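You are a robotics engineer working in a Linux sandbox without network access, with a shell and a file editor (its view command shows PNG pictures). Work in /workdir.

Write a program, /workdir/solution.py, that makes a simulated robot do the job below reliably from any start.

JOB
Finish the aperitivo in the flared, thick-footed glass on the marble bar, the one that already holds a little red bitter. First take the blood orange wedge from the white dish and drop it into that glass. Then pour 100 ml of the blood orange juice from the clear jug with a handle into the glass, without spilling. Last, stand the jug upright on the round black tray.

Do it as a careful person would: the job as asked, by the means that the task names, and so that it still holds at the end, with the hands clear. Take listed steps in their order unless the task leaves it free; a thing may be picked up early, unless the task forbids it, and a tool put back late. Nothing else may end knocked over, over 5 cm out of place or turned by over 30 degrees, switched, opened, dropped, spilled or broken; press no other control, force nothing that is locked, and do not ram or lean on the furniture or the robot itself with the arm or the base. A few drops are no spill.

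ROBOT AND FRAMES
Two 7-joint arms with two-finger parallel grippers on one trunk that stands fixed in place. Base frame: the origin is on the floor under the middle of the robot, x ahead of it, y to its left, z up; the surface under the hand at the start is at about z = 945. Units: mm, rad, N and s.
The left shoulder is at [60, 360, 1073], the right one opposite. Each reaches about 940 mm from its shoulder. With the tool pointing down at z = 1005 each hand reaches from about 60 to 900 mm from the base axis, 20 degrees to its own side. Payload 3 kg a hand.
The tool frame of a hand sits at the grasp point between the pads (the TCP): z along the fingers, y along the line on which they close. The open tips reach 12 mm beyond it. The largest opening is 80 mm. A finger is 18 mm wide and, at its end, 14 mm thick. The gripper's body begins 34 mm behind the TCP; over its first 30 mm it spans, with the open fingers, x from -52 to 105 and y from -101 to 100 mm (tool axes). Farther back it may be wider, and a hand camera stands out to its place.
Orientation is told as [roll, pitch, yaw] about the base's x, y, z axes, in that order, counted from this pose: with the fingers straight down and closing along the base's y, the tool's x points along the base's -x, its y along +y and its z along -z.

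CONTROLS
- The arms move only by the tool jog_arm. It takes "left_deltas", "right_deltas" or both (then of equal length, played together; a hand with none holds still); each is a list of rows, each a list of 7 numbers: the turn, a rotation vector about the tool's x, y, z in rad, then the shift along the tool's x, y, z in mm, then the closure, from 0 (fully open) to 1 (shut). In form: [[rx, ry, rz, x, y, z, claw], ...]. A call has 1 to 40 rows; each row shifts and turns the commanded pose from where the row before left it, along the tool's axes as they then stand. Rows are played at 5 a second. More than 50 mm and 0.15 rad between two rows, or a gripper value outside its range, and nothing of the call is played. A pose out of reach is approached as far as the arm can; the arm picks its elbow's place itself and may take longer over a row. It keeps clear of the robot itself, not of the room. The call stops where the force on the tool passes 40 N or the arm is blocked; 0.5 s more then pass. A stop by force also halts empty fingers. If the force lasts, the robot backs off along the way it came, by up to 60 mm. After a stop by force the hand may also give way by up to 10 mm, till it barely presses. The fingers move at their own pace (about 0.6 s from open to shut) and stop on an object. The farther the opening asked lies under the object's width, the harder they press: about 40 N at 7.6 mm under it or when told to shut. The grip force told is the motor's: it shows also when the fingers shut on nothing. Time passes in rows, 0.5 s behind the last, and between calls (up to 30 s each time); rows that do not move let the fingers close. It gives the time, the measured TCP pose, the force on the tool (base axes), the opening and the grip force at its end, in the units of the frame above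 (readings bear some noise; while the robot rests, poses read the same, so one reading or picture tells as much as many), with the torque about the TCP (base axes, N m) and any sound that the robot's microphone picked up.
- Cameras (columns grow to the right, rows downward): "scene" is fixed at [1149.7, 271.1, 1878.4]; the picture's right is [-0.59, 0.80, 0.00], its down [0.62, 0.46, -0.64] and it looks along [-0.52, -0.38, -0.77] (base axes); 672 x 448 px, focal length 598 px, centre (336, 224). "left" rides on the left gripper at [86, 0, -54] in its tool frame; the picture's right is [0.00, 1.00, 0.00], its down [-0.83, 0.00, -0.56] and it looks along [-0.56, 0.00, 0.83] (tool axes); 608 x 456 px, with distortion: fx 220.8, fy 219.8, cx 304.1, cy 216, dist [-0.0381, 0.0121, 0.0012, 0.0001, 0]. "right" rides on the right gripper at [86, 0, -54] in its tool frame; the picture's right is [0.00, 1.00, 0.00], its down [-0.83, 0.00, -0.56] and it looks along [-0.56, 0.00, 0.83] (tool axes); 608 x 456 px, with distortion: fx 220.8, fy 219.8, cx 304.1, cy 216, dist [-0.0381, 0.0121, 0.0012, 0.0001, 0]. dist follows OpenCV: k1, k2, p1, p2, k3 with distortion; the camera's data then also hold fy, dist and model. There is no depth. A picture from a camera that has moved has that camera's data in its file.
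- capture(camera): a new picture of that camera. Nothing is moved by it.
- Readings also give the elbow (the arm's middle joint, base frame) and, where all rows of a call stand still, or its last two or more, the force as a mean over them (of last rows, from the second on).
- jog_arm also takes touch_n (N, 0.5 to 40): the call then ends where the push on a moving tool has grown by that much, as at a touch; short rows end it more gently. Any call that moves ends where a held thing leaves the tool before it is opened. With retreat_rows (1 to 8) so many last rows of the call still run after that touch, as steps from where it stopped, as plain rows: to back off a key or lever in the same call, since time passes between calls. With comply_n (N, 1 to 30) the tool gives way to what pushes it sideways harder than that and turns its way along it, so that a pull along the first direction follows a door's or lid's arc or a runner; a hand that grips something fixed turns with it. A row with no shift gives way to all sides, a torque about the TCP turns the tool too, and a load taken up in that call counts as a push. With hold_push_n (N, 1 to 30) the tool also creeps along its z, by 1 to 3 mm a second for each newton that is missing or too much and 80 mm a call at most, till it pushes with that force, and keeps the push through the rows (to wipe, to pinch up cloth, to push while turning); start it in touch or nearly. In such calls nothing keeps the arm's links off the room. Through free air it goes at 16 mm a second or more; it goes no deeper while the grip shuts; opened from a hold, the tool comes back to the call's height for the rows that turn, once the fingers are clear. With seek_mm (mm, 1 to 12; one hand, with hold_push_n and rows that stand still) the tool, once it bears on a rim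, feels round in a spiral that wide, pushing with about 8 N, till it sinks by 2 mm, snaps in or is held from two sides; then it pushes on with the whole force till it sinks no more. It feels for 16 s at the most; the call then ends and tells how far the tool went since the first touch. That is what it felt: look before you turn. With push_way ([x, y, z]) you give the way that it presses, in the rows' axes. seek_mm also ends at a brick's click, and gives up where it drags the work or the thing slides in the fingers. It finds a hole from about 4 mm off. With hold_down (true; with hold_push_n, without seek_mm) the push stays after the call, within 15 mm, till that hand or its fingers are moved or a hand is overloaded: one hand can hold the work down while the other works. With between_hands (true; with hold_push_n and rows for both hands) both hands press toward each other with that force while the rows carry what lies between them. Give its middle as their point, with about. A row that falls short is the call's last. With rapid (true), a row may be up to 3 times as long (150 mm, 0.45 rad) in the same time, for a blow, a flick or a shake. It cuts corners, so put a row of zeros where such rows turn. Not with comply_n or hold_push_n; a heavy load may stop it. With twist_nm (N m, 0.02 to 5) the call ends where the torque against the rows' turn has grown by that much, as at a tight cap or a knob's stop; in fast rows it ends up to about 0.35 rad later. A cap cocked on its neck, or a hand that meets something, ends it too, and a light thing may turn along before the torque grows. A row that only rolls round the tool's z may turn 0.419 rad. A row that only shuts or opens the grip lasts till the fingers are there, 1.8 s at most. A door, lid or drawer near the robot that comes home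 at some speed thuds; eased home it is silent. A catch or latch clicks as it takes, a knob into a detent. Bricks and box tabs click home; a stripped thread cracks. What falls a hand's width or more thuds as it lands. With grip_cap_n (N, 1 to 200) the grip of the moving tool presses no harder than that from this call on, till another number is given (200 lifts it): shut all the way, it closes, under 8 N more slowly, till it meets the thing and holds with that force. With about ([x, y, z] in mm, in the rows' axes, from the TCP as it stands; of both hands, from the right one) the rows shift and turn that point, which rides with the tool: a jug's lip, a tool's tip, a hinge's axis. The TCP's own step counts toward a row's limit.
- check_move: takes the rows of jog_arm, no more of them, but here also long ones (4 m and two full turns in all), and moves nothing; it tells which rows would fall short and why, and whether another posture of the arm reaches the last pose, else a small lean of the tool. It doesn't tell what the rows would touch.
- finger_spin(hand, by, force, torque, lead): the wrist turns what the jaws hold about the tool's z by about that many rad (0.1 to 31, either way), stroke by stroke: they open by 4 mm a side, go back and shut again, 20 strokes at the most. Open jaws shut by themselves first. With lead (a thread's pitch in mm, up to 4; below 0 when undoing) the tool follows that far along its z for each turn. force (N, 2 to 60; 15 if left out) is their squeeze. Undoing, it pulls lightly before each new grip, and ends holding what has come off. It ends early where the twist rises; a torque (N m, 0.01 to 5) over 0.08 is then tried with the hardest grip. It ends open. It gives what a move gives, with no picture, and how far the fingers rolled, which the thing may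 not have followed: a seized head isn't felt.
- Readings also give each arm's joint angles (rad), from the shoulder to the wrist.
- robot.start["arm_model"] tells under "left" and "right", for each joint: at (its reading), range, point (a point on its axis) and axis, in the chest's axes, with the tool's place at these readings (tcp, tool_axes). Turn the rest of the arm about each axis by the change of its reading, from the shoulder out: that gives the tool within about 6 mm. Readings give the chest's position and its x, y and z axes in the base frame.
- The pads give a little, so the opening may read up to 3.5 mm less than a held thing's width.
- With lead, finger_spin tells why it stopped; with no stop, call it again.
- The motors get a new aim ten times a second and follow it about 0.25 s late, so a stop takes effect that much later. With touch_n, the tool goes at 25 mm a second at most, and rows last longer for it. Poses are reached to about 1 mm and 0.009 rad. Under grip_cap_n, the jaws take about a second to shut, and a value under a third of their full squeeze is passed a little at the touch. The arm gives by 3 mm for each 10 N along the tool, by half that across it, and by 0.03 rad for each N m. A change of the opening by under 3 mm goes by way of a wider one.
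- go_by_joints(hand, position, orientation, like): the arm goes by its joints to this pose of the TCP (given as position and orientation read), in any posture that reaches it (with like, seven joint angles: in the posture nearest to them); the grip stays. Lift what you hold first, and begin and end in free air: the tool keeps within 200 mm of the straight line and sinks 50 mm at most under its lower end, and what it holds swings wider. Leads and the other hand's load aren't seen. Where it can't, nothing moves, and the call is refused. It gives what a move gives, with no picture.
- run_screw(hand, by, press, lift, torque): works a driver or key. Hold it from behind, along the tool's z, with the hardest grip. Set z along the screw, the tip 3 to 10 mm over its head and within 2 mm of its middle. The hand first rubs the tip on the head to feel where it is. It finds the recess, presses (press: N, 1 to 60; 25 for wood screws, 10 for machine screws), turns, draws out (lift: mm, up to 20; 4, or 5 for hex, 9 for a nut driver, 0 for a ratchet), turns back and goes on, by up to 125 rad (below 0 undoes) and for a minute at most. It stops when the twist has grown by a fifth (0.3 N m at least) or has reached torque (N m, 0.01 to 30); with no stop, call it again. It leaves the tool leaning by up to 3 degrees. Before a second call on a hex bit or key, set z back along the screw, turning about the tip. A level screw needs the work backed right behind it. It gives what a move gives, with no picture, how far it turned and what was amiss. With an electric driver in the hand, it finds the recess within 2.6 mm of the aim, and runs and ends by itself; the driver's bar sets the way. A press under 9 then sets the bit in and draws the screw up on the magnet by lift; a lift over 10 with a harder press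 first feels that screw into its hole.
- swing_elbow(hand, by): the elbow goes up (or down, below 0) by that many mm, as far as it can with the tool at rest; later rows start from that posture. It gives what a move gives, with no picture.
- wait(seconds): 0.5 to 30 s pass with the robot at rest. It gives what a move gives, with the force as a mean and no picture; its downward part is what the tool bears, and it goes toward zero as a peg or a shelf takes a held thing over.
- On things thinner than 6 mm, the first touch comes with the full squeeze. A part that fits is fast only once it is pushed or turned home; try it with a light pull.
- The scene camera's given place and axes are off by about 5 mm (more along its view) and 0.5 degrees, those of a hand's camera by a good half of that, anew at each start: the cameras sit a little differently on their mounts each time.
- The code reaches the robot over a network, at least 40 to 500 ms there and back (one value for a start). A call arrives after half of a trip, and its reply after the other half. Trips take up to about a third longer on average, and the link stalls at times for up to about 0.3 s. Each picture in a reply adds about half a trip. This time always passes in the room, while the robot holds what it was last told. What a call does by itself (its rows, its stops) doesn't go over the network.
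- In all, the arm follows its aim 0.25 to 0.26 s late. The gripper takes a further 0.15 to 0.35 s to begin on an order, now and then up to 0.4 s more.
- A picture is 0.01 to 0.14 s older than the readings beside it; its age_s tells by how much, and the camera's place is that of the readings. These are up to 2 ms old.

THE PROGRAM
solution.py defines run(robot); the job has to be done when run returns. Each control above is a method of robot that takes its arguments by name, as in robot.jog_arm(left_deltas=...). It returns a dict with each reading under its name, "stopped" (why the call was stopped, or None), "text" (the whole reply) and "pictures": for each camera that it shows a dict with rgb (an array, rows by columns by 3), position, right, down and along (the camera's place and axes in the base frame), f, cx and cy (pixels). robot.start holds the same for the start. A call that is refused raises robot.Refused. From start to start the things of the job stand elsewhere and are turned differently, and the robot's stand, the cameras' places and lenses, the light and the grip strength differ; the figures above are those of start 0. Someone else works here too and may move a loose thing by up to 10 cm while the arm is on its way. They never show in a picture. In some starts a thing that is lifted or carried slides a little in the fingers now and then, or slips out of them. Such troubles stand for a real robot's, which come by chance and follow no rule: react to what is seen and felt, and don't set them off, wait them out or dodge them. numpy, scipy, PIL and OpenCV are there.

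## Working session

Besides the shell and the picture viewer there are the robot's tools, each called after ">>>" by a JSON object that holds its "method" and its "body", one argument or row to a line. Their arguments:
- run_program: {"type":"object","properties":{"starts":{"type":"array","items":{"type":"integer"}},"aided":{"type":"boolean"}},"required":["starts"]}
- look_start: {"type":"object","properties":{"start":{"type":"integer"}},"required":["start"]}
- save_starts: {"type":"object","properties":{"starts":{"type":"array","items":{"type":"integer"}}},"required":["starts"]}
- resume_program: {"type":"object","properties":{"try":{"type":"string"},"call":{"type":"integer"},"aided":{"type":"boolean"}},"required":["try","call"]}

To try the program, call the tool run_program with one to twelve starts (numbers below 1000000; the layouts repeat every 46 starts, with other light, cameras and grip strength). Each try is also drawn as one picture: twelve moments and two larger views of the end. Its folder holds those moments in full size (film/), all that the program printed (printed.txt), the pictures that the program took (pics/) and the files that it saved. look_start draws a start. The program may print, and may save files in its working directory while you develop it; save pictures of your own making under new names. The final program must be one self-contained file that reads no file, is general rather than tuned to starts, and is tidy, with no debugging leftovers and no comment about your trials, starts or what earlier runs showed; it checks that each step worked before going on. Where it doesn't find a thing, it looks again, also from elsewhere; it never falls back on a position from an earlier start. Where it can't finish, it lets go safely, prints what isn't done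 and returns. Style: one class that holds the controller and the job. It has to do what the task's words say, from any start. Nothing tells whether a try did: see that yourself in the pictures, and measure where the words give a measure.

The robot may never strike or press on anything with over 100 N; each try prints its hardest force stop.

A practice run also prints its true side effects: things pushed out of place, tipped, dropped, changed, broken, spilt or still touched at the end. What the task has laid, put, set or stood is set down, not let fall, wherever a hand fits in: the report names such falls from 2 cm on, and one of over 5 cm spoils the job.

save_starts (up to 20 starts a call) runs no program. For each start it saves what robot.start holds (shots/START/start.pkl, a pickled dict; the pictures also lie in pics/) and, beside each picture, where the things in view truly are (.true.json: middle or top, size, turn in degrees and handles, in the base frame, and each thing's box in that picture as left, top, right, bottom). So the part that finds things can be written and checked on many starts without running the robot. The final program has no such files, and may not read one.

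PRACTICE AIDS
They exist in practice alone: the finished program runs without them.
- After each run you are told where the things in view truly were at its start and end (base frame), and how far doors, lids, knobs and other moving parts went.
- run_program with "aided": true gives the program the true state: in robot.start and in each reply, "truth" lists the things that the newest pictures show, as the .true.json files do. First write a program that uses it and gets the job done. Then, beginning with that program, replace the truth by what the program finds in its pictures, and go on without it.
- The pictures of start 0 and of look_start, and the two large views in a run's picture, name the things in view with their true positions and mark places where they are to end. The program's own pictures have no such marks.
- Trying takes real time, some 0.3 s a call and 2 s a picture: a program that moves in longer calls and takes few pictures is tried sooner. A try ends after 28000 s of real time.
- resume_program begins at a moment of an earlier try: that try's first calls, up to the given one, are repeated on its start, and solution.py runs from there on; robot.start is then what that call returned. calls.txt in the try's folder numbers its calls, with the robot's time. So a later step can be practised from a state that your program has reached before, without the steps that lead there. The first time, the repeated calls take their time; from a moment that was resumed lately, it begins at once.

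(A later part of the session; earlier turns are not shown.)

```bash
cd /workdir; cat src/p4_job.py; cat dev/stub.py dev/b.sh dev/bx.sh
```

```text
    # ------------------------------------------------------------------ looking

    def park(self, hand):
        """Takes an empty hand up and then to its own side, where its camera overlooks the bar."""
        pose = shift(350, np.sign(self.shoulder[hand][1]) * 450, 1400) @ turn(1, np.pi)
        if np.linalg.norm(gap(self.aim[hand], pose)[0]) < 10:
            return
        if self.aim[hand][2, 3] < BAR + 230:
            self.jog(hand, [shift(z=BAR + 240 - self.aim[hand][2, 3]) @ self.aim[hand]])
        self.travel(hand, pose, np.array([-0.3, -0.6, 0, 1.75, 0, 2.0, -0.3]))
        if self.claw[hand]:
            self.grip(hand, 80)

    def view(self, hands, target, views, rings=None, screens=()):
        """Brings a camera to bear on a target; returns its hand, or None if there is no way."""
        rings = self.obstacles() if rings is None else rings
        for hand, posture, pose in self.plan_views(hands, np.asarray(target, float), views, rings, screens):
            with contextlib.suppress(self.robot.Refused):
                self.travel(hand, pose, posture)
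                return hand
        return None

    def watch(self, target, poses):
        """Brings the free hand's camera to bear on a target, clear of the other arm as it goes through poses."""
        hand, other = self.holder, HANDS[self.holder == "right"]
        joints = [self.joints(hand)[None]]
        for leg in zip([self.aim[hand], *poses], poses):
            joints.append(self.rehearse(hand, joints[-1], leg, [])[0])
        centres, radii = self.bulk(hand, np.vstack(joints), self.jug_load(self.hold))
        rings = [np.c_[balls[:, :2], 0 * radii, radii + 25, balls[:, 2] + radii + 25] for balls in centres]
        outward = -np.sign(self.shoulder[other][1])
        views = [(outward * swing, elevation, distance)
                 for elevation, distance in ((55, 270), (60, 350), (50, 420), (60, 480), (45, 540), (45, 640))
                 for swing in (45, 60, 30, 15, 0)]
        screens = carry(poses[-1] @ np.linalg.inv(self.hold), [(0, 0, z) for z in (50, 100, 150)])
        self.view([other], target, views, np.vstack([self.obstacles("jug"), *rings]), screens)

    def survey(self):
        """Finds the things on the bar. While one is missing, the hands look again from elsewhere."""
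        for hand in HANDS:
            self.park(hand)
        pictures = [self.capture(camera) for camera in ("scene", *HANDS)]
        for x, y in ((660, 120), (560, 330), (760, -40)):
            for hand in HANDS:
                self.view([hand], (x, np.sign(self.shoulder[hand][1]) * y, BAR), [(0, up, 470) for up in (85, 75, 65)])
                pictures.append(self.capture(hand))
                self.park(hand)
            tray, jug = self.find_tray(pictures), self.find_jug(pictures)
            if tray is None or jug is None:
                continue
            self.tray = tray
            self.jug = shift(*jug[:2], self.floor_at(jug))
            glass = self.find_glass(pictures)
            if glass is not None:
                self.glass = glass
                return pictures
        raise RuntimeError("the tray, the jug or the glass is not to be seen")

    def see_glass(self, camera):
        """Tells whether the glass is seen. A hand's camera updates its place; the scene's can only confirm it."""
        glass = self.locate_glass([self.capture(camera)], self.glass, 120)
        if glass is not None:
            self.glass = glass
            return True
        glass = self.locate_glass([self.capture("scene")], self.glass, 120)
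        return glass is not None and np.linalg.norm(glass - self.glass) < 25

    def see_jug(self):
        """Measures the jug from above from opposite sides, which cancels the camera's errors, till two views agree."""
        hands, last = HANDS, None
        for swings in ((60, 45, 20, 0), (-120, -90, -60, -30, 0)) * 3:
            views = [(swing, elevation, 200) for elevation in (90, 80) for swing in swings]
            hand = self.view(hands, self.jug[:3, 3] + (0, 0, JUG_HEIGHT), views)
            if hand is None:
                continue
            hands, jug = [hand], self.locate_jug(self.capture(hand), self.jug[:3, 3], 130)
            if jug is None:
                continue
            if last is not None:
                way, spin = gap(last, jug)
                if np.linalg.norm(way) < 12 and abs(spin[2]) < 5 * DEG:
                    self.jug = shift(*way / 2) @ last @ turn(2, spin[2] / 2)
                    return self.park(hand)
            last = jug if np.linalg.norm(gap(self.jug, jug)[0]) < 25 else None
            self.jug = jug
        raise RuntimeError("the jug is not to be made out from above")

    def see_tray(self, cameras):
        """Updates the tray's place from its rim; tells whether the pictures show it."""
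        fits = [self.rim_score(self.capture(camera), (*self.tray[:2], TRAY_RIM), TRAY_RADIUS - 3, 120) for camera in cameras]
        score, tray = peak(sum(ndimage.maximum_filter(score, 9) + 0.1 * score for score, _ in fits), fits[0][1])
        self.dbg = score, tray, [peak(*fit) for fit in fits]
        if score > 0.45:
            self.tray = tray
        return score > 0.45

    def see_hold(self):
        """Updates how the jug hangs in the fingers; returns by how many degrees it has sagged since it was taken."""
        hold, as_seen = self.hold_when_taken
        unmoved = self.measured(self.holder) @ np.linalg.inv(as_seen)
        contrast, jug = self.fit_jug(self.capture(self.holder), unmoved, [0, 0, 0, 0.06, 0.09, 0])
        if contrast > 0.06:
            self.hold = np.linalg.inv(jug) @ unmoved @ hold
        return Rotation.from_matrix((hold @ np.linalg.inv(self.hold))[:3, :3]).as_rotvec()[1] / DEG

    # ------------------------------------------------------------------ the wedge

    def take_wedge(self):
        hand, posture, grip = self.plan_wedge()
        self.grip(hand, 58)
        self.travel(hand, self.aloft(hand, shift(z=100) @ self.wedge @ grip, 100), posture)
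        for height in (100, 35):
            aimed = self.wedge
            self.move(hand, [shift(z=height) @ aimed @ grip], mm=20)
            picture = self.capture(hand)
            score, dish = peak(*self.rim_score(picture, (*self.dish[:2], DISH_RIM), DISH_RADIUS, 40))
            if score > 0.5:
                self.dish = dish
            wedge = self.locate_wedge(picture, aimed[:3, 3])
            if wedge is None or np.linalg.norm(gap(aimed, wedge)[0]) > 0.3 * height:
                raise RuntimeError("the wedge is no longer where it was")
            self.wedge = wedge @ turn(2, np.pi * (wedge[:3, 0] @ aimed[:3, 0] < 0))
        pick = self.wedge @ grip
        self.move(hand, [shift(z=30) @ pick])
        self.settle(hand)
        if self.jog(hand, [pick], mm=3, touch_n=3):
            if self.aim[hand][2, 3] > pick[2, 3] + 18:
                raise RuntimeError("the fingers met something above the wedge")
            self.move(hand, [shift(z=1.5) @ self.aim[hand]])
        pick = self.aim[hand]
        self.way_back[hand] = [self.aloft(hand, shift(z=100) @ pick, 100), shift(z=100) @ pick, shift(z=20) @ pick, pick]
        self.grip(hand, 0, 20)
        self.move(hand, [shift(z=30) @ pick], mm=10)
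        self.check_wedge(hand)
        self.move(hand, self.way_back[hand][1::-1], mm=20)
        return hand

    def check_wedge(self, hand):
        if not 12 < self.opening(hand) < 48:
            raise RuntimeError("the wedge is not in the fingers")

    def wedge_is_in_glass(self):
        for swing in (0, 50, -50):
            hand = self.view(HANDS[::-1], self.glass, [(swing, 80, 200), (swing / 2, 70, 200), (0, 60, 200)])
            if hand is not None:
                found = self.see_glass(hand) and self.peel_in_glass(self.capture(hand))
                self.park(hand)
                if found:
                    return True
        return False

    def garnish(self):
        pictures = self.survey()
        place = self.find_wedge(pictures)
        wedges = [self.locate_wedge(picture, place) for picture in pictures[-2:] if place is not None]
        wedges = [wedge for wedge in wedges if wedge is not None and np.linalg.norm(wedge[:2, 3] - place[:2]) < 30]
        if place is None or (self.dish is not None and not wedges):
            if self.wedge_is_in_glass():
                return
            raise RuntimeError("the wedge is not to be seen")
        if self.dish is None:
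            self.dish = place
        self.wedge = shift(*place[:2], self.floor_at(place) + 13.5) @ turn(2, bearing(wedges[-1][:2, 0]) if wedges else 0)
        hand = self.take_wedge()
        way = self.plan_drop(hand, self.joints(hand)[None], self.aim[hand])[1]
        if way is None:
            raise RuntimeError("the glass is out of reach")
        planned = self.glass
        for k, pose in enumerate(way):
            for _ in range(3):
                aimed = self.glass
                self.move(hand, [shift(*(aimed - planned)[:2]) @ pose], mm=20, rad=0.08)
                self.check_wedge(hand)
                if k < 2 and not self.see_glass(hand):
                    raise RuntimeError("the glass is no longer where it was")
                if np.linalg.norm(self.glass - aimed) < 15:
                    break
        self.grip(hand, 50)
        self.way_back[hand] = []
        self.move(hand, [shift(z=40) @ self.aim[hand]], mm=20)
        self.grip(hand, 80)
        dropped_in = self.peel_in_glass(self.capture(hand))
        self.move(hand, [shift(*(self.glass - planned)[:2]) @ way[0]])
        self.park(hand)
        if not dropped_in and not self.wedge_is_in_glass():
            raise RuntimeError("the wedge has not landed in the glass")

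    # ------------------------------------------------------------------ the jug

    def shift_jug(self, plan):
        """Carries the jug by its rim to where its handle can be taken."""
        _, hand, posture, way = plan
        self.grip(hand, 40)
        self.travel(hand, way[0], posture)
        self.move(hand, [way[1]], mm=25)
        score, rim = peak(*self.rim_score(self.capture(hand), self.jug[:3, 3] + (0, 0, JUG_HEIGHT - 1), JUG_RADIUS, 30))
        if score < 0.35 or np.linalg.norm(rim[:2] - self.jug[:2, 3]) > 12:
            raise RuntimeError("the jug is no longer where it was")
        self.move(hand, [way[2]], mm=10, touch_n=6)
        self.grip(hand, 0)
        if not 1 < self.opening(hand) < 9:
            raise RuntimeError("the jug's rim is not in the fingers")
        self.move(hand, [way[3]], mm=4)
        try:
            self.move(hand, way[4:-3], mm=12, rad=0.1)
        finally:
            self.jog(hand, [shift(z=way[-3][2, 3] - 3 - self.aim[hand][2, 3]) @ self.aim[hand]], mm=3, touch_n=7)
            self.jug = self.aim[hand] @ np.linalg.inv(way[2]) @ self.jug
            self.jug = shift(*self.jug[:2, 3], BAR) @ turn(2, bearing(self.jug[:2, 0]))
        self.grip(hand, 40)
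        self.move(hand, [way[-2]], mm=15)
        self.move(hand, [way[-1]])
        self.park(hand)

    def take_jug(self, pour):
        """Hooks a finger through the handle, grips its top bar and lifts the jug."""
        for enough in (0.35, 0.22, 0.15, 0.1):
            self.see_jug()
            hand, side, posture, shifting = self.plan_jug(pour, enough)
            if not shifting:
                break
            self.shift_jug(shifting)
        else:
            raise RuntimeError("the jug can't be brought to where its handle is in reach")
        grip = self.hook(side)
        way = self.way_in(self.jug @ grip)
        self.grip(hand, 38)
        self.travel(hand, way[0], posture)
        self.move(hand, way[1:2], mm=10, touch_n=8)
        self.settle(hand)
        contrast, jug = self.fit_jug(self.capture(hand), self.jug, [6, 6, 3, 0, 0, 0], 3)
        if contrast < 0.09 or np.linalg.norm(gap(jug, self.jug)[0][:2]) > 12:
            raise RuntimeError("the jug is no longer where it was")
        aside = shift((0, -3, 3)[self.attempt % 3])
        self.move(hand, [way[1] @ aside, way[2] @ aside], mm=10, touch_n=4)
        self.jog(hand, way[3:], mm=2, touch_n=3)
        self.grip(hand, 0)
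        if not 9 < self.opening(hand) < 16:
            raise RuntimeError("the handle is not in the fingers")
        tool = self.measured(hand)
        as_seen = self.fit_jug(self.capture(hand), self.jug, [2, 2, 2, 0, 0, 0], 3)[1]
        self.holder, self.hold, self.stood = hand, np.linalg.inv(self.jug) @ tool, self.jug
        self.hold_when_taken = self.hold, np.linalg.inv(as_seen) @ tool
        up = [pose @ self.hold for pose in self.way_up(self.jug)]
        self.move(hand, [shift(z=35) @ up[0]], mm=4)
        if self.weigh(hand, 1) < 4:
            raise RuntimeError("the jug has not come up")
        self.move(hand, up[1:], mm=10, rad=0.05)
        self.see_hold()

    def lower_jug(self, jug):
        """Lowers the jug toward a standing pose till it meets something; tells whether that is its footing."""
        hand, sag = self.holder, self.see_hold()
        standing = jug @ self.hold
        touched = (self.jog(hand, [shift(z=32) @ standing], mm=8)
                   or self.jog(hand, [shift(z=-12) @ standing], mm=2, touch_n=6))
        self.dbg = touched, (self.aim[hand] - standing)[2, 3]
        return bool(touched) and (self.aim[hand] - standing)[2, 3] < 12 + abs(sag)

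    def release_jug(self, jug):
        """Opens the fingers and draws them out of the handle of the jug, which stands at this pose."""
        hand = self.holder
        self.jog(hand, [shift(z=-2) @ self.aim[hand]])
        self.grip(hand, 38)
        self.jug, self.holder = jug, None
        way = self.way_in(self.aim[hand])[::-1]
        self.move(hand, way[1:3], mm=10)
        self.move(hand, way[3:])
        self.park(hand)

    def put_jug_back(self):
        hand = self.holder
        self.see_hold()
        _, upright, tipped = (pose @ self.hold for pose in self.way_up(self.stood))
        if np.linalg.norm(gap(self.aim[hand], upright)[0][:2]) > 20:
            self.move(hand, self.way_across(self.aim[hand], tipped)[1:], mm=14, rad=0.06)
        self.move(hand, [upright], mm=10, rad=0.05)
        self.lower_jug(self.stood)
        self.release_jug(self.stood)

    @staticmethod
    def outflow(tilts, brim):
        """The weight of juice that runs over the lip during rows at these tilts, if it is level with it at brim."""
        run, tilt = 0.0, tilts[0]
        for aim in np.interp(np.arange(0, len(tilts), 0.1), np.arange(len(tilts)), tilts):
            tilt += 0.2 * (aim - tilt)
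            run += 0.016 * max(PER_DEGREE * (tilt - brim) - run, 0) ** 2
        return run

    @staticmethod
    def dash(top, rows):
        """Tilts, in degrees, for one brisk and even run of juice, cut off sharply: a trickle would cling to the jug."""
        start = top - 0.32 * rows
        return np.r_[np.linspace(47, start, 7)[1:], np.linspace(start, top, rows + 1)[1:], np.linspace(top, 47, 6)[1:]]

    def tip(self, heading, tilts, mm=40, rad=0.12):
        self.move(self.holder, [self.tipped(heading, tilt * DEG) @ self.hold for tilt in tilts], mm, rad)

    def weigh_jug(self):
        """The mean of a long reading, since a millilitre weighs far less than the sensor's noise."""
        self.weigh(self.holder, 0.5)
        return np.mean([self.weigh(self.holder, 25) for _ in range(2)])

    def dose(self, heading, other):
        """Pours in ever smaller dashes and weighs the jug after each, which also tells at what tilt the next begins to run."""
        weight = self.weigh_jug()
        self.full = self.full or weight
        self.poured = self.full - weight
        brim, sag = BRIM + self.poured / PER_DEGREE, -np.inf
        for _ in range(7):
            missing = DOSE - self.poured
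            if missing < 0.055:
                return
            aimed, before, sag = self.glass, sag, self.see_hold()
            if self.see_glass(other) and np.linalg.norm(self.glass - aimed) > 20:
                raise RuntimeError("the glass has been moved")
            if sag > 8:
                raise RuntimeError("the jug has slipped in the fingers")
            # The jug settles back while it is tipped, so the last dash has already been poured with the lesser sag.
            brim -= max(before - sag, 0)
            # Sag beyond the usual is larger than it looks, because the handle also slides.
            unseen = 0.6 * max(sag - 2.5, 0)
            amount = missing if missing < 0.3 else min(0.45, 0.68 * missing)
            rows = max(4, round((amount - 0.07) / 0.05))
            top = brentq(lambda top: self.outflow(self.dash(top, rows), brim - unseen) - amount, brim - 10, brim + 20)
            tilts = self.dash(top, rows)
            self.tip(heading, [47], 12, 0.04)
            self.tip(heading, tilts)
            run = self.full - self.weigh_jug() - self.poured
            self.poured += run
            brim = brentq(lambda brim: self.outflow(tilts, brim) - max(run, 0.01), 30, top) + unseen + run / PER_DEGREE
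            self.dbg = dict(sag=sag, amount=amount, rows=rows, top=top, run=run, brim=brim - run / PER_DEGREE)
            print(f"{100 * self.poured / DOSE:.0f} ml are poured.")
        if DOSE - self.poured > 0.1:
            raise RuntimeError("too little juice has run")

    def pour(self):
        if self.attempt:
            self.survey()
        self.take_jug(True)
        hand, other = self.holder, HANDS[self.holder == "right"]
        plans = self.plan_pour(hand, self.joints(hand)[None], self.aim[hand], self.hold)
        if not plans:
            raise RuntimeError("the glass is out of reach")
        heading = max(plans, key=lambda plan: plan[2].max())[0]
        tilts = [self.tipped(heading, tilt * DEG) @ self.hold for tilt in (25, 70, 46)]
        across = self.way_across(self.aim[hand], tilts[0])
        self.move(hand, across[1:3], mm=14, rad=0.06)
        planned = self.glass
        self.watch(self.glass, tilts)
        seen = self.see_glass(other)
        if not seen:
            self.jog(hand, [shift(-100 * np.cos(heading), -100 * np.sin(heading)) @ across[2]], mm=14)
            seen = self.see_glass(other)
            self.move(hand, [across[2]], mm=14)
        if not seen or np.linalg.norm(self.glass - planned) > 30:
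            raise RuntimeError("the glass is no longer where it was")
        try:
            self.see_hold()
            self.tip(heading, [25], 14, 0.06)
            self.see_glass(other)
            self.tip(heading, [35, 47], 12, 0.04)
            self.dose(heading, other)
        finally:
            self.jog(hand, [self.tipped(heading, 25 * DEG) @ self.hold], 12, 0.05)
        self.park(other)

    def stand_on_tray(self):
        hand, other = self.holder, HANDS[self.holder == "right"]
        for _ in range(4):
            if not self.see_tray(("scene", *HANDS)):
                self.watch(self.tray, [self.aim[hand]])
                seen = self.see_tray(("scene", *HANDS))
                self.park(other)
                if not seen:
                    raise RuntimeError("the tray is no longer where it was")
            self.see_hold()
            planned = self.tray
            (_, jug), _ = self.plan_landing(hand, self.joints(hand)[None], self.aim[hand], self.hold, self.tray_places(hand))
            if jug is None:
                raise RuntimeError("the tray is out of reach")
            tipped, upright, _ = self.way_up(jug)[::-1]
            self.move(hand, [tipped @ self.hold, upright @ self.hold], mm=14, rad=0.06)
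            if self.see_tray(("scene", *HANDS)) and np.linalg.norm((self.tray - planned)[:2]) < 25 and self.lower_jug(jug):
                return self.release_jug(jug)
            self.move(hand, [upright @ self.hold, tipped @ self.hold], mm=10, rad=0.05)
        raise RuntimeError("the jug finds no footing on the tray")

    def jug_is_on_tray(self):
        """The survey finds the juice's surface only at the height that it has in the upright jug."""
        self.survey()
        return np.linalg.norm(self.jug[:2, 3] - self.tray[:2]) < TRAY_RADIUS - JUG_RADIUS - 10

    def shelve(self):
        if not self.holder:
            if self.jug_is_on_tray():
                return
            self.take_jug(False)
        self.stand_on_tray()
        if not self.jug_is_on_tray():
            raise RuntimeError("the jug does not stand on the tray")

    # ------------------------------------------------------------------ the job

    def let_go(self):
        """Sets what is held back where it was taken, and takes both hands clear."""
        for hand in sorted(HANDS, key=self.claw.get):
            if hand == self.holder:
                self.put_jug_back()
            way, self.way_back[hand] = self.way_back[hand], []
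            if way and self.opening(hand) > 5:
                self.move(hand, [shift(z=max(0, way[0][2, 3] - self.aim[hand][2, 3])) @ self.aim[hand], *way[:-1]], 14, 0.06)
                self.jog(hand, way[-1:], mm=2, touch_n=5)
            if self.claw[hand] == 1:
                self.grip(hand, min(self.opening(hand) + 26, 80))
            if self.aim[hand][2, 3] < BAR + 200:
                self.jog(hand, [self.aim[hand] @ shift(z=-55)], mm=10, touch_n=10)
            self.park(hand)

    def carry_out(self, step):
        """Tries a step a few times, each time from a safe state; tells whether it is done."""
        for self.attempt in range(6):
            try:
                step()
                return True
            except (RuntimeError, self.robot.Refused) as trouble:
                print(f"Set back: {trouble}.")
            for _ in range(3):
                try:
                    self.let_go()
                    break
                except (RuntimeError, self.robot.Refused) as trouble:
                    print(f"The hands are not clear: {trouble}.")
            else:
                break
        return False

    def work(self):
        steps = {"the wedge into the glass": self.garnish, "100 ml of juice into the glass": self.pour,
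                 "the jug onto the tray": self.shelve}
        for name, step in list(steps.items()):
            if not self.carry_out(step):
                print("Not done:", "; ".join(steps) + ".")
                return
            del steps[name]
        print("The aperitivo is finished.")


def run(robot):
    Aperitivo(robot).work()


import pickle, time, functools
_LOG = []
def log(*a):
    with open('log.txt', 'a') as f: print(*a, file=f)
_print = print
def print(*a, **k):
    _print(*a, **k)
    if 'file' not in k: log(*a)
def _fmt(v):
    if isinstance(v, np.ndarray):
        if v.shape == (4, 4): return '<%s %.1f>' % (np.round(v[:3, 3], 1), bearing(v[:2, 0]) / DEG)
        return str(np.round(v, 1)) if v.size < 8 else '..'
    if isinstance(v, (float, np.floating)): return '%.2f' % v
    if isinstance(v, (tuple, list)): return '(' + ', '.join(_fmt(x) for x in v[:6]) + ')'
    if isinstance(v, dict): return '..' if 'rgb' in v else ' '.join(k + '=' + _fmt(x) for k, x in v.items())
    return str(v)[:70]
class Dev(Aperitivo):
    count = 0
    known = {}
    def __init__(self, robot):
        Aperitivo.__init__(self, robot)
        for name in ('find_tray', 'find_jug', 'find_wedge', 'find_glass', 'locate_glass', 'locate_jug', 'locate_wedge', 'peel_in_glass', 'fit_jug', 'see_tray', 'see_hold',
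                     'plan_jug', 'plan_wedge', 'watch', 'weigh_jug', 'lower_jug', 'let_go', 'check_wedge', 'take_jug', 'shift_jug', 'view'):
            setattr(self, name, self.wrap(name, getattr(self, name)))
    def wrap(self, name, f):
        def g(*a, **k):
            if name == 'see_hold' and isinstance(getattr(self, 'dbg', None), dict): log('   dash', _fmt(self.dbg))
            self.dbg = Aperitivo.dbg = None; del self.dbg
            r = f(*a, **k)
            extra = self.opening(a[0]) if name == 'check_wedge' else self.opening(self.holder) if self.holder else ''
            if not (name == 'view' and r): log('%.0f #%d' % (self.state['time'], self.count), name, _fmt(r), '|', _fmt(self.dbg), extra)
            return r
        return g
    def dose(self, *a):
        Aperitivo.dose(self, *a); log('   dash', _fmt(self.dbg)); self.dbg = None
    def jog(self, hand, poses, *a, **k):
        stop = Aperitivo.jog(self, hand, poses, *a, **k)
        if stop: log('%.0f' % self.state['time'], 'STOP', hand, stop[:90], _fmt(self.aim[hand]), 'goal', _fmt(poses[-1]))
        if self.state.get('sound'): log('   sound', self.state['sound'])
        return stop
    def capture(self, c):
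        if self.holder: self.jug = self.measured(self.holder) @ np.linalg.inv(self.hold)
        o = self.robot.capture(camera=c); self.count += 1
        t = o.get('truth')
        if t:
            if isinstance(t, dict): t = t.get('things', t)
            for k in t: self.known[k['name']] = k
        pickle.dump(dict(pic=o['pictures'][c], truth=dict(self.known), state={k: v for k, v in self.state.items() if k not in ('pictures', 'text', 'truth')},
                         me={k: getattr(self, k) for k in ('jug', 'glass', 'tray', 'dish', 'wedge', 'holder', 'hold', 'hold_when_taken', 'poured')}, hold=self.hold, holder=self.holder), open(f'c{self.count:02d}_{c}.pkl', 'wb'))
        if c == self.holder and t and 'juice jug' in self.known:
            j = self.known['juice jug']; want = self.jug
            log('     truth off', np.round(want[:3,:3].T @ (np.array(j['centre']) - carry(want, [[-22.5, 0, 75]])[0])).astype(int), 'tilt', round(j['tilt'] - np.degrees(np.arccos(min(1, want[2, 2]))),1), 'yaw', round(wrapped(j['yaw'] * DEG - bearing(want[:2, 0])) / DEG))
        return develop(o['pictures'][c])


def run(robot):
    Dev(robot).work()
cd /workdir; cat src/p0_head.py src/p1_arm.py src/p2_plan.py src/p3_see.py src/p4_job.py dev/stub.py > solution.py; python -m py_compile solution.py; date
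cd /workdir; cat src/p0_head.py src/p1_arm.py src/p2_plan.py src/p3_see.py src/p4_job.py dev/stub.py dev/model.py dev/res.py dev/$1 > solution.py; python -m py_compile solution.py; date
```

```bash
cd /workdir; cat dev/x1.py; cat dev/res.py; echo ------; cat dev/t7.py; echo -----; cat dev/s1.py; echo ----; cat dev/w0.py; echo ----; cat dev/sh.py; ls runs; nproc; free -g
```

```text
def run(robot):
    a = Dev(Shim(robot)); hand = 'right'; a.claw[hand] = 1
    jug = shift(694, -116.5, 945) @ turn(2, 17 * DEG)
    hold = np.linalg.inv(jug) @ a.aim[hand]
    def tilted(t, lift): return jug @ shift(46 - 76 * t / 40, 0, lift) @ turn(1, t * DEG) @ shift(-46) @ hold
    tell(a, hand, 'start', False)
    for k, (t, lift) in enumerate([(0, 6), (13, 6), (27, 6), (40, 6), (40, 80)]):
        stop = a.jog(hand, [tilted(t, lift)], mm=8, rad=0.04)
        tell(a, hand, k)
        if stop: print(stop); break
    a.weigh(hand, 2); tell(a, hand, 'wait')
    a.capture('left'); a.capture('scene')


class Shim:
    def __init__(self, robot):
        self.r = robot; self.Refused = robot.Refused
        self.start = dict(MODEL, **robot.start)
    def __getattr__(self, k): return getattr(self.r, k)
def tell(a, hand, tag, shot=True):
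    s = a.state
    line = [tag, 't %.1f' % s['time'], 'z %.1f' % s[hand + '_position'][2], 'op', s[hand + '_opening'], 'ff', s[hand + '_finger_force'], 'F', s[hand + '_contact_force'], 'M', s[hand + '_moment']]
    if shot:
        a.capture(hand)
        j = a.known.get('juice jug')
        if j: line += [j['centre'], 'tilt', j['tilt'], 'yaw', j['yaw']]
    print(*line)
------
from t_plan import *
exec('class A2(Aperitivo):\n'+open('/workdir/src/p4_job.py').read().split('\n\n\ndef run')[0])
PARK=[-0.3, -0.6, 0, 1.75, 0, 2.0, -0.3]
for s in eval(sys.argv[1]):
    a=mk(s);a.__class__=A2;t0=time.time();print(s,end=' ')
    w=truth(s)['blood orange wedge'];a.wedge=shift(*w['centre'][:2],DISH_FLOOR+13.5)@turn(2,w['yaw']*DEG)
    for h in HANDS: a.state[h+'_joint angles']=PARK
    try:
        h=a.plan_wedge()[0];print('w',h[0],'%.2f'%a.dbg,end=' ')
        h,side,q,sh=a.plan_jug(True);print('j',h[0],side,'%.2f'%a.dbg,bool(sh),end=' ')
        if sh:
            a.jug=sh[3][-3]@np.linalg.inv(sh[3][2])@a.jug
        g=a.hook(side);up=[p@g for p in a.way_up(a.jug)]
        q=a.rehearse(h,q,a.way_in(a.jug@g)+up[1:],[])[0]
        plans=a.plan_pour(h,q,up[-1],g);heading,_,r=max(plans,key=lambda p:p[2].max())
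        tilts=[a.tipped(heading,t*DEG)@g for t in (25,70,46)];way=a.way_across(up[-1],tilts[0])[:3]
        a.state[h+'_joint angles']=a.rehearse(h,q,way,[])[0][0];a.aim[h]=way[-1];a.holder=h;a.hold=g
        def travel(hand,pose,posture):
            cam=carry(pose,[CAMERA])[0]-[*a.glass[:2],GLASS_RIM];d=cam/np.linalg.norm(cam)
            sc=carry(tilts[-1]@np.linalg.inv(g),[(0,0,z) for z in (50,100,150)])-[*a.glass[:2],GLASS_RIM]
            print('pour %.2f head %.0f view %.2f'%(r.max(),heading/DEG,a.dbg),cam.round(),'aside %.0f'%np.linalg.norm(np.cross(sc,d),axis=1).min(),end=' ')
        a.travel=travel;a.watch(np.array([*a.glass[:2],GLASS_RIM]),tilts)
    except Trouble as e: print(e,end=' ')
    print('%.1fs'%(time.time()-t0),flush=True)
-----
from w0 import *
import json
def surveys():
    for pat in ('021','022'):
        L=load(pat+'_start*/c*.pkl');D=dict(L);names=[n for n,_ in L]
        for run in sorted({n.split('/')[0] for n in names}):
            f='/workdir/runs/'+run+('/printed.txt' if pat=='021' else '/log.txt')
            txt=open(f).read()
            ks=[int(m) for m in re.findall(r'#(\d+) find_tray',txt)]
            get=lambda k:[D[n] for n in names if n.startswith(run+'/c%02d_'%k)][0]
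            for k in ks:
                try: ds=[get(j) for j in range(k-4,k+1)]
                except IndexError: continue
                if 'dist' in ds[0]['pic']: continue
                me=ds[-1]['me']
                yield run,k,[develop(d['pic']) for d in ds],me.get('poured',(82-me.get('juice',82))/18)
def peaks(score,n):
    grid=level_grid((*BAR_MIDDLE,BAR),BAR_REACH,4);score=score.copy();out=[]
    for _ in range(n):
        s,p=peak(score,grid);out.append((s,p));score[np.linalg.norm(grid[...,:2]-p[:2],axis=2)<70]=-9
    return out
def ring(a,P,p,z,R,reach):
    f=[ndimage.maximum_filter(a.rim_score(q,(p[0],p[1],z),R,reach)[0],13) for q in P]
    f=np.array(f);k=np.unravel_index(np.sort(f,0)[-2:].sum(0).argmax(),f.shape[1:]);return np.sort(f[:,k[0],k[1]])[::-1]
if __name__=='__main__':
  for run,k,P,q in surveys():
    a=mk();a.poured=q
    layers=[p['red'] for p in P]
    disc,around=a.scan(P,layers,BAR+a.juice_depth(),(0,40),(50,70));above,=a.scan(P,layers,BAR+JUG_HEIGHT,(0,25))
    pk=peaks(disc-around-.5*above,2)
    line='%s #%d jug '%(run,k)+' '.join('%.2f@%d,%d r%.2f'%(s,p[0],p[1],ring(a,P,p,BAR+149,JUG_RADIUS,20)[:2].mean()) for s,p in pk)
    if k==5:
        a.jug=shift(*pk[0][1]);a.glass=a.find_glass(P)
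        for w in (0.5,0.0):
            layers=[a.without(p,np.maximum(p['orange'],a.without(p,w*p['red'],'jug')),'glass') for p in P]
            disc,around=a.scan(P,layers,BAR+22,(0,22),(44,60));above,=a.scan(P,layers,BAR+120,(0,22))
            line+=' | '+' '.join('%.2f@%d,%d'%(s,p[0],p[1])+(' r%.2f'%ring(a,P,p,DISH_RIM,DISH_RADIUS,35)[:2].mean() if w else '') for s,p in peaks(disc-2*around-.5*above,2))
    print(line)
----
import pickle,glob,re,time
from mont import mont
exec(''.join(open('/workdir/src/'+f).read() for f in ('p0_head.py','p1_arm.py','p2_plan.py','p3_see.py')))
def load(pat):
    fs=sorted(glob.glob('/workdir/runs/'+pat),key=lambda d:(d[:17],int(re.findall(r'start(\d+)',d)[0]),d))
    return [(f[14:-4],pickle.load(open(f,'rb'))) for f in fs]
def jugpose(t):
    j=t['juice jug'];return shift(*j['centre'][:2], j['foot_top_z'][0]) @ turn(2, j['yaw'] * DEG) @ shift(22.5)
def mk(t=None):
    a=Aperitivo.__new__(Aperitivo);a.jug=a.glass=a.tray=a.dish=a.wedge=a.holder=None;a.poured=0.0
    if t: a.jug=jugpose(t);a.glass=np.array(t['rocks glass']['centre'],float)
    return a
np.set_printoptions(precision=1,suppress=True,linewidth=200)
----
from w0 import *
import sys
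L=[]
for pat in sys.argv[2:]: L+=load(pat+'*.pkl')
ims=[]
for n,d in L:
    p=d['pic'];im=p['rgb'].copy()
    j=d['me']['jug']
    if j is not None:
        for z,r in ((3,42),(150,46.5)):
            for q in project(p,carry(j,circle((0,0,z),r,24))):
                if abs(q).max()<2000: cv2.circle(im,tuple(q.astype(int)),1,(0,255,0),-1)
    ims.append(im)
    s=d['state'];print(n,s['time'],[ (h,s[h+'_opening'],s[h+'_contact_force'],s[h+'_moment'],s[h+'_finger_force']) for h in ('left','right') if h in n])
mont(ims,'/tmp/a.png',int(sys.argv[1]),1,[n for n,_ in L])
004_start0
005_start0
006_start0
007_start0
008_start1
008_start10
008_start11
008_start12
008_start2
008_start3
008_start4
008_start5
008_start6
008_start7
008_start8
008_start9
009_start1
009_start12
009_start2
010_start2
011_start12
012_start12
013_start12
014_start12
015_start12
016_start0
017_start0
018_start0
018_start1
018_start2
018_start3
018_start4
018_start5
019_start0
019_start1
019_start10
019_start11
019_start2
019_start3
019_start4
019_start5
019_start6
019_start7
019_start8
019_start9
020_start12
020_start13
020_start14
020_start15
020_start16
020_start17
020_start18
020_start19
020_start20
020_start21
020_start22
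020_start23
021_start12
021_start13
021_start16
021_start18
021_start2
021_start24
021_start36
021_start4
021_start44
021_start6
021_start7
021_start9
022_start46
022_start47
022_start49
022_start51
022_start52
022_start54
022_start55
022_start56
022_start59
022_start70
022_start82
022_start90
023_start90
024_start90
025_start90
2
               total        used        free      shared  buff/cache   available
Mem:               3           0           2           0           0           3
Swap:              0           0           0
```

```bash
cd /workdir; cat runs/025_start90/printed.txt | head -40; echo; cat runs/024_start90/printed.txt | head -30; echo; cat runs/022_start55/log.txt; cat dev/t_plan.py
```

```text
start t 96.8 z 1074.7 op 12.3 ff 24.4 F [-1.3, -3.6, 20.3] M [-0.04, -0.05, 0.02]
0 t 97.7 z 1074.9 op 12.3 ff 25.2 F [-3.4, -2.2, 4.0] M [0.03, -0.12, -0.02] [672.0, -125.0, 1020.0] tilt 0 yaw 17.0
1 t 99.7 z 1094.2 op 12.4 ff 25.0 F [0.5, 1.0, -3.7] M [0.03, -0.05, 0.03] [666.0, -127.0, 1033.0] tilt 13 yaw 17.0
2 t 101.9 z 1106.5 op 12.4 ff 24.4 F [-0.2, -0.2, -10.3] M [-0.03, 0.08, 0.0] [662.0, -129.0, 1042.0] tilt 28 yaw 17.0
3 t 104.0 z 1110.8 op 12.4 ff 25.4 F [0.8, 0.3, -8.3] M [0.1, -0.04, 0.03] [661.0, -129.0, 1046.0] tilt 41 yaw 17.0
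4 t 106.8 z 1185.0 op 13.2 ff 25.4 F [0.6, 0.5, -8.7] M [0.06, -0.07, -0.01] [660.0, -129.0, 1118.0] tilt 46 yaw 15.0
wait t 109.6 z 1184.9 op 13.1 ff 25.3 F [0.3, -0.8, -8.4] M [0.02, -0.08, -0.01] [660.0, -129.0, 1118.0] tilt 46 yaw 15.0

start t 101.7 z 1109.7 op 12.4 ff 24.4 F [-0.1, 0.0, -8.4] M [-0.08, 0.4, 0.01]
wait t 102.7 z 1109.7 op 12.4 ff 25.1 F [0.8, 0.1, -8.1] M [-0.1, 0.4, 0.01]
wait t 103.9 z 1109.7 op 12.4 ff 25.3 F [0.5, 0.0, -7.8] M [-0.16, 0.38, 0.02]
wait t 105.0 z 1109.7 op 12.4 ff 25.3 F [-0.3, 0.0, -8.6] M [-0.1, 0.41, 0.02]
wait t 109.6 z 1109.7 op 12.4 ff 25.5 F [-0.4, -0.1, -8.6] M [-0.13, 0.41, -0.04] [670.0, -125.0, 1054.0] tilt 2 yaw 18.0
0 t 110.7 z 1111.9 op 12.4 ff 25.2 F [0.1, 0.3, -8.8] M [-0.18, 0.44, -0.02] [670.0, -125.0, 1056.0] tilt 2 yaw 18.0
1 t 111.7 z 1113.3 op 12.4 ff 25.4 F [0.2, 0.6, -8.8] M [-0.1, 0.41, 0.0]
2 t 112.5 z 1115.3 op 12.4 ff 24.6 F [0.5, 0.7, -8.6] M [-0.13, 0.4, -0.01]
3 t 113.5 z 1116.2 op 13.6 ff 25.2 F [1.4, 0.5, -7.9] M [0.0, -0.03, 0.01] [653.0, -130.0, 1043.0] tilt 37 yaw 34.0
4 t 114.5 z 1118.3 op 13.3 ff 24.9 F [0.0, 0.8, -1.5] M [-0.06, 0.17, -0.01]
5 t 115.3 z 1120.7 op 13.3 ff 25.3 F [-0.1, 0.1, -8.7] M [-0.05, 0.16, -0.04]
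6 t 116.2 z 1123.4 op 13.3 ff 24.9 F [-0.1, -0.5, -7.9] M [-0.12, 0.12, -0.01] [652.0, -130.0, 1051.0] tilt 37 yaw 33.0
7 t 117.2 z 1125.4 op 13.3 ff 25.1 F [0.6, -1.1, -8.0] M [-0.08, 0.16, 0.01]
8 t 118.0 z 1126.9 op 13.3 ff 25.0 F [0.7, -0.3, -8.4] M [-0.1, 0.2, -0.01]
9 t 118.8 z 1129.4 op 13.3 ff 24.8 F [-0.2, -0.4, -8.6] M [-0.06, 0.18, -0.01] [652.0, -130.0, 1057.0] tilt 36 yaw 33.0

24 #5 find_tray [ 608. -116.  945.] | 0.84 
24 #5 find_jug [540. 260. 945.] | 0.74 
24 #5 locate_glass [ 891.   68. 1072.] | (1.04, [ 891.   68. 1072.]) 
24 #5 find_glass [ 891.   68. 1072.] | (1.04, [ 891.   68. 1072.]) 
24 #5 find_wedge [620. 440. 945.] | 0.45 
24 #5 locate_wedge <[630.5 424.8 958.5] 87.1> | ((79.44, 25.79), 85.91, 1469) 
24 #5 locate_wedge <[631.5 447.8 958.5] 104.5> | ((22.28, 54.54), 5.36, 875) 
24 #5 plan_wedge (left, [ 0.1  0.  -0.2  1.8  0.   1.3 -1.5], <[0. 0. 0.] -0.0>) | 0.45 
31 #6 locate_wedge <[622.9 452.7 963.5] 91.4> | ((28.36, 69.11), 1.22, 1527) 
32 #7 locate_wedge <[626.2 453.4 963.5] 92.4> | ((24.81, 78.21), 3.14, 1323) 
41 #7 check_wedge None | None 29.7
49 #7 check_wedge None | None 29.7
49 #8 locate_glass [ 891.   70. 1072.] | (1.23, [ 891.   70. 1072.]) 
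52 #8 check_wedge None | None 29.7
52 #9 locate_glass [ 891.   72. 1072.] | (1.23, [ 891.   72. 1072.]) 
53 #9 check_wedge None | None 29.7
57 #10 peel_in_glass True | 296.71 
68 #11 locate_jug <[545.5 264.  945. ] 119.5> | (1.10, 1.11) 
72 #12 locate_jug <[543.5 259.5 945. ] 120.0> | (1.04, 1.09) 
75 #12 plan_jug (left, -1, [-0.8 -0.3  1.5  2.1 -1.1  1.9  0.5], (0.71, left, [-0.9 -0.6  0.8  2.   0.4  1.5  0.7], (<[ 510.5  290.5 1224. ] -130.2>, <[ 510.5  290.5 1129. ] -130.2>, <[ 510.5  290.5 1084. ] -130.2>, <[ 510.5  290.5 1096. ] -130.2>, <[ 516.7  296.5 1096. ] -141.4>, <[ 523.9  301.2 1096. ] -152.5>))) | 0.57 
104 STOP left stopped in row 5 (left hand): the force on the tool changed by as much as was asked; the c <[ 584.6  283.8 1086.3] 118.5> goal <[ 583.6  283.  1081. ] 118.5>
112 #13 shift_jug None | None 
115 #14 locate_jug <[549. 265. 945.] 10.5> | (1.12, 1.09) 
120 #15 locate_jug <[547.5 260.  945. ] 10.5> | (1.08, 1.13) 
122 #15 plan_jug (left, -1, [-0.4  0.1  1.3  2.  -1.3  2.3  0.7], None) | 0.63 
137 #16 fit_jug (0.16, <[543.4 261.2 945.3] 10.5>) | [-5.  -0.3  0.3  0.   0.   0. ] 
144 #17 fit_jug (0.13, <[545.7 262.6 943. ] 10.5>) | [-2.4  0.5 -2.   0.   0.   0. ] 
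151 #18 fit_jug (0.15, <[ 487.7  252.7 1021.5] 10.4>) | [0. 0. 0. 0. 0. 0.] 12.1
151 #18 see_hold 1.66 | [0. 0. 0. 0. 0. 0.] 12.1
151 #18 take_jug None | [0. 0. 0. 0. 0. 0.] 12.1
162 #18 watch None | None 12.1
162 #19 locate_glass [ 889.   70. 1072.] | (0.98, [ 889.   70. 1072.]) 12.1
162 #20 fit_jug (0.15, <[ 774.6  212.8 1099.2] -49.2>) | [0. 0. 0. 0. 0. 0.] 12.1
162 #20 see_hold 0.74 | [0. 0. 0. 0. 0. 0.] 12.1
164 #21 locate_glass [ 889.   69. 1072.] | (1.01, [ 889.   69. 1072.]) 12.0
220 #21 weigh_jug 8.40 | None 12.0
220 #22 fit_jug (0.15, <[ 793.   182.8 1057.4] -49.1>) | [0. 0. 0. 0. 0. 0.] 12.0
220 #22 see_hold 0.12 | [0. 0. 0. 0. 0. 0.] 12.0
220 #23 locate_glass [ 889.   69. 1072.] | (0.98, [ 889.   69. 1072.]) 12.0
278 #23 weigh_jug 7.92 | None 12.0
49 ml are poured.
   dash sag=0.12 amount=0.45 rows=8 top=63.32 run=0.49 brim=56.94
278 #24 fit_jug (0.15, <[ 795.1  182.7 1059.7] -49.3>) | [0. 0. 0. 0. 0. 0.] 12.0
278 #24 see_hold 0.18 | [0. 0. 0. 0. 0. 0.] 12.0
278 #25 locate_glass [ 890.   70. 1072.] | (1.08, [ 890.   70. 1072.]) 12.0
335 #25 weigh_jug 7.55 | None 12.0
85 ml are poured.
   dash sag=0.18 amount=0.35 rows=6 top=65.44 run=0.36 brim=59.80
335 #26 fit_jug (0.15, <[ 794.8  182.6 1060. ] -49.3>) | [0. 0. 0. 0. 0. 0.] 12.0
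335 #26 see_hold 0.29 | [0. 0. 0. 0. 0. 0.] 12.0
335 #27 locate_glass [ 890.   69. 1072.] | (1.13, [ 890.   69. 1072.]) 12.0
392 #27 weigh_jug 7.38 | None 12.0
102 ml are poured.
   dash sag=0.29 amount=0.15 rows=4 top=65.96 run=0.17 brim=61.75
398 #30 see_tray True | (1.12, [ 608. -105.  969.], ((0.26, [ 586. -119.  969.]), (0.81, [ 607. -116.  969.]), (0.02, [728.  -1. 969.]))) 12.0
398 #31 fit_jug (0.15, <[ 771.   211.2 1013.9] -49.2>) | [0. 0. 0. 0. 0. 0.] 12.0
398 #31 see_hold 0.41 | [0. 0. 0. 0. 0. 0.] 12.0
406 #34 see_tray True | (1.20, [ 601. -119.  969.], ((0.51, [ 597. -124.  969.]), (0.41, [ 601. -121.  969.]), (0.22, [ 604. -106.  969.]))) 12.1
406 #35 fit_jug (0.15, <[ 605.4 -100.   992. ] -40.3>) | [0. 0. 0. 0. 0. 0.] 12.1
406 #35 see_hold 0.62 | [0. 0. 0. 0. 0. 0.] 12.1
413 STOP left stopped in row 20 (left hand): the force on the tool changed by as much as was asked; the  <[ 564.9  -65.4 1079.1] 119.8> goal <[ 564.3  -66.3 1068. ] 119.8>
413 #35 lower_jug True | (stopped in row 20 (left hand): the force on the tool changed by as muc, -0.89) 12.1
445 #40 find_tray [ 604. -116.  945.] | 0.78 
445 #40 find_jug [ 604. -112.  945.] | 0.48 
445 #40 locate_glass [ 891.   69. 1072.] | (1.59, [ 891.   69. 1072.]) 
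445 #40 find_glass [ 891.   69. 1072.] | (1.59, [ 891.   69. 1072.]) 
The aperitivo is finished.
import sys,time
src=''.join(open('/workdir/src/'+f).read() for f in('p0_head.py','p1_arm.py','p2_plan.py'))
exec(src)
from tr import *
np.set_printoptions(precision=2,suppress=True,linewidth=200)
class Rb: pass
def mk(s):
    r=Rb();r.start=start(s);a=Aperitivo(r);t=truth(s);j=t['juice jug']
    a.jug=shift(*j['centre'][:2],BAR)@turn(2,j['yaw']*DEG)@shift(22.5)
    a.glass=np.array(t['rocks glass']['centre']);a.tray=np.array(t['round tray']['centre']);a.dish=np.array(t['blood orange wedge']['centre'])-[17,0,0]
    a.note=lambda *x:print(*x,end=' ')
    return a
if __name__=='__main__':
  for s in range(int(sys.argv[1]),46,2):
    a=mk(s);t0=time.time();print(s,end=' ')
    try:
        w=truth(s)['blood orange wedge'];a.plan_wedge(shift(*w['centre'][:2],DISH_FLOOR+13.5)@turn(2,w['yaw']*DEG));p=a.plan_jug(True)
    except Trouble as e: print(e,end=' ')
    print('%.1fs'%(time.time()-t0),flush=True)
```

```bash
cd /workdir; grep -h "dash\|weigh_jug\|see_hold" runs/022_start{46,49,52,54,56,51,70,82,59}/log.txt | cut -c1-170
```

```text
119 #15 see_hold 2.52 | [0. 0. 0. 0. 0. 0.] 12.3
131 #17 see_hold 1.15 | [0. 0. 0. 0. 0. 0.] 12.3
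191 #18 weigh_jug 8.41 | None 12.4
191 #19 see_hold -2.14 | [ 0.  0.  0. -0. -0.  0.] 12.4
252 #20 weigh_jug 7.68 | None 12.4
   dash sag=-2.14 amount=0.45 rows=8 top=63.32 run=0.73 brim=55.22
252 #21 see_hold 0.85 | [0. 0. 0. 0. 0. 0.] 12.4
311 #22 weigh_jug 7.58 | None 12.3
   dash sag=0.85 amount=0.27 rows=4 top=64.82 run=0.10 brim=61.64
311 #23 see_hold 0.91 | [0. 0. 0. 0. 0. 0.] 12.3
370 #24 weigh_jug 7.45 | None 12.3
   dash sag=0.91 amount=0.17 rows=4 top=66.43 run=0.13 brim=62.69
376 #28 see_hold 1.66 | [0.  0.  0.  0.1 0.  0. ] 12.4
388 #32 see_hold 2.02 | [0.  0.  0.  0.1 0.  0. ] 12.2
169 #18 see_hold 1.84 | [ 0.  0.  0. -0.  0.  0.] 12.2
179 #20 see_hold 1.84 | [ 0.  0.  0. -0.  0.  0.] 12.2
240 #21 weigh_jug 8.43 | None 12.1
240 #22 see_hold -10.31 | [ 0.   0.   0.  -0.1 -0.2  0. ] 12.1
301 #23 weigh_jug 6.34 | None 12.1
   dash sag=-10.31 amount=0.45 rows=8 top=63.32 run=2.08 brim=46.63
307 #27 see_hold 0.62 | [ 0.  0.  0. -0.  0.  0.] 12.1
318 #31 see_hold 1.72 | [ 0.  0.  0. -0.  0.  0.] 12.6
100 #15 see_hold 0.93 | [0. 0. 0. 0. 0. 0.] 12.1
110 #18 see_hold 1.55 | [0. 0. 0. 0. 0. 0.] 12.1
168 #19 weigh_jug 8.43 | None 12.0
168 #20 see_hold 0.99 | [0. 0. 0. 0. 0. 0.] 12.0
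226 #22 weigh_jug 8.01 | None 12.0
   dash sag=0.99 amount=0.45 rows=8 top=63.32 run=0.42 brim=57.39
226 #23 see_hold 0.62 | [0. 0. 0. 0. 0. 0.] 12.0
283 #25 weigh_jug 7.56 | None 12.0
   dash sag=0.62 amount=0.39 rows=6 top=65.49 run=0.45 brim=59.17
283 #26 see_hold 0.44 | [0. 0. 0. 0. 0. 0.] 12.0
340 #28 weigh_jug 7.42 | None 12.0
   dash sag=0.44 amount=0.13 rows=4 top=65.35 run=0.14 brim=61.50
346 #32 see_hold 0.81 | [0. 0. 0. 0. 0. 0.] 12.0
359 #36 see_hold 0.27 | [0. 0. 0. 0. 0. 0.] 12.1
155 #18 see_hold 0.56 | [0. 0. 0. 0. 0. 0.] 12.2
167 #20 see_hold -0.47 | [ 0.  0.  0. -0. -0.  0.] 12.0
226 #21 weigh_jug 8.43 | None 12.0
226 #22 see_hold -0.85 | [ 0.   0.   0.  -0.1 -0.   0. ] 12.0
286 #24 weigh_jug 7.89 | None 12.0
   dash sag=-0.85 amount=0.45 rows=8 top=63.32 run=0.54 brim=56.54
286 #25 see_hold -0.97 | [ 0.   0.   0.  -0.1 -0.   0. ] 12.0
344 #26 weigh_jug 7.54 | None 12.0
   dash sag=-0.97 amount=0.31 rows=5 top=65.08 run=0.36 brim=59.33
344 #27 see_hold -0.91 | [ 0.   0.   0.  -0.1 -0.   0. ] 12.0
403 #28 weigh_jug 7.42 | None 12.0
   dash sag=-0.91 amount=0.11 rows=4 top=64.81 run=0.12 brim=61.28
409 #32 see_hold -0.62 | [ 0.   0.   0.  -0.1 -0.   0. ] 12.0
422 #36 see_hold -0.74 | [ 0.  0.  0. -0. -0.  0.] 12.0
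118 #15 see_hold 0.62 | [ 0.  0.  0. -0.  0.  0.] 12.2
127 #17 see_hold 0.91 | [ 0.  0.  0. -0.  0.  0.] 12.2
188 #18 weigh_jug 8.43 | None 12.1
188 #19 see_hold 0.29 | [ 0.  0.  0. -0.  0.  0.] 12.1
247 #20 weigh_jug 8.02 | None 12.1
   dash sag=0.29 amount=0.45 rows=8 top=63.32 run=0.41 brim=57.46
247 #21 see_hold 0.29 | [ 0.  0.  0. -0.  0.  0.] 12.1
307 #22 weigh_jug 7.63 | None 12.1
   dash sag=0.29 amount=0.40 rows=7 top=65.81 run=0.38 brim=60.12
307 #23 see_hold 0.12 | [ 0.  0.  0. -0.  0.  0.] 12.1
366 #24 weigh_jug 7.44 | None 12.2
   dash sag=0.12 amount=0.21 rows=4 top=66.80 run=0.20 brim=62.35
372 #28 see_hold -0.12 | [ 0.  0.  0.  0. -0.  0.] 12.2
382 #32 see_hold 0.41 | [ 0.  0.  0. -0.  0.  0.] 12.2
160 #18 see_hold 0.91 | [0. 0. 0. 0. 0. 0.] 12.1
170 #20 see_hold 0.62 | [0. 0. 0. 0. 0. 0.] 12.1
230 #21 weigh_jug 8.43 | None 12.1
230 #22 see_hold -0.56 | [ 0.  0.  0.  0. -0.  0.] 12.1
289 #24 weigh_jug 7.87 | None 12.1
   dash sag=-0.56 amount=0.45 rows=8 top=63.32 run=0.56 brim=56.37
289 #25 see_hold -0.62 | [ 0.  0.  0.  0. -0.  0.] 12.1
348 #26 weigh_jug 7.53 | None 12.1
   dash sag=-0.62 amount=0.30 rows=5 top=64.96 run=0.34 brim=59.34
348 #27 see_hold -0.44 | [ 0.  0.  0. -0. -0.  0.] 12.1
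406 #28 weigh_jug 7.47 | None 12.1
   dash sag=-0.44 amount=0.10 rows=4 top=64.58 run=0.05 brim=62.14
412 #32 see_hold 0.00 | [0. 0. 0. 0. 0. 0.] 12.1
422 #36 see_hold 0.29 | [ 0.  0.  0. -0.  0.  0.] 12.2
107 #15 see_hold 1.84 | [0. 0. 0. 0. 0. 0.] 12.0
116 #17 see_hold 0.74 | [0.  0.  0.  0.1 0.  0. ] 11.7
175 #18 weigh_jug 8.43 | None 11.7
175 #19 see_hold -0.29 | [ 0.   0.   0.   0.1 -0.   0. ] 11.7
233 #20 weigh_jug 8.01 | None 11.7
   dash sag=-0.29 amount=0.45 rows=8 top=63.32 run=0.42 brim=57.42
233 #21 see_hold 0.00 | [0.  0.  0.  0.1 0.  0. ] 11.7
291 #22 weigh_jug 7.68 | None 11.7
   dash sag=0.00 amount=0.39 rows=6 top=65.90 run=0.33 brim=60.50
291 #23 see_hold -0.18 | [ 0.   0.   0.   0.1 -0.   0. ] 11.7
349 #24 weigh_jug 7.38 | None 11.7
   dash sag=-0.18 amount=0.25 rows=4 top=67.35 run=0.29 brim=61.89
355 #28 see_hold 0.41 | [0.  0.  0.  0.1 0.  0. ] 11.7
363 #32 see_hold 0.44 | [0.  0.  0.  0.1 0.  0. ] 11.7
149 #18 see_hold 1.49 | [0. 0. 0. 0. 0. 0.] 11.8
161 #20 see_hold 1.96 | [0. 0. 0. 0. 0. 0.] 11.8
219 #21 weigh_jug 8.42 | None 11.7
219 #22 see_hold 1.10 | [0. 0. 0. 0. 0. 0.] 11.7
278 #24 weigh_jug 7.99 | None 11.7
   dash sag=1.10 amount=0.45 rows=8 top=63.32 run=0.43 brim=57.35
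278 #25 see_hold 0.81 | [0. 0. 0. 0. 0. 0.] 11.7
335 #27 weigh_jug 7.57 | None 11.7
   dash sag=0.81 amount=0.39 rows=6 top=65.53 run=0.42 brim=59.40
335 #28 see_hold 0.62 | [0. 0. 0. 0. 0. 0.] 11.7
393 #30 weigh_jug 7.42 | None 11.7
   dash sag=0.62 amount=0.15 rows=4 top=65.67 run=0.16 brim=61.70
399 #34 see_hold 1.10 | [0. 0. 0. 0. 0. 0.] 11.7
408 #38 see_hold 0.99 | [0. 0. 0. 0. 0. 0.] 11.7
277 #26 see_hold 1.22 | [0. 0. 0. 0. 0. 0.] 12.3
290 #28 see_hold 1.10 | [ 0.  0.  0. -0.  0.  0.] 12.3
352 #29 weigh_jug 8.43 | None 12.2
352 #30 see_hold 0.62 | [ 0.  0.  0. -0.  0.  0.] 12.2
413 #32 weigh_jug 8.00 | None 12.2
   dash sag=0.62 amount=0.45 rows=8 top=63.32 run=0.43 brim=57.31
413 #33 see_hold 0.41 | [ 0.  0.  0. -0.  0.  0.] 12.2
474 #35 weigh_jug 7.58 | None 12.0
   dash sag=0.41 amount=0.38 rows=6 top=65.58 run=0.42 brim=59.46
474 #36 see_hold 0.18 | [ 0.  0.  0. -0.  0.  0.] 12.0
534 #38 weigh_jug 7.44 | None 12.0
   dash sag=0.18 amount=0.15 rows=4 top=65.62 run=0.14 brim=61.83
540 #42 see_hold 0.56 | [0. 0. 0. 0. 0. 0.] 12.1
557 #46 see_hold 0.85 | [0. 0. 0. 0. 0. 0.] 12.2
```

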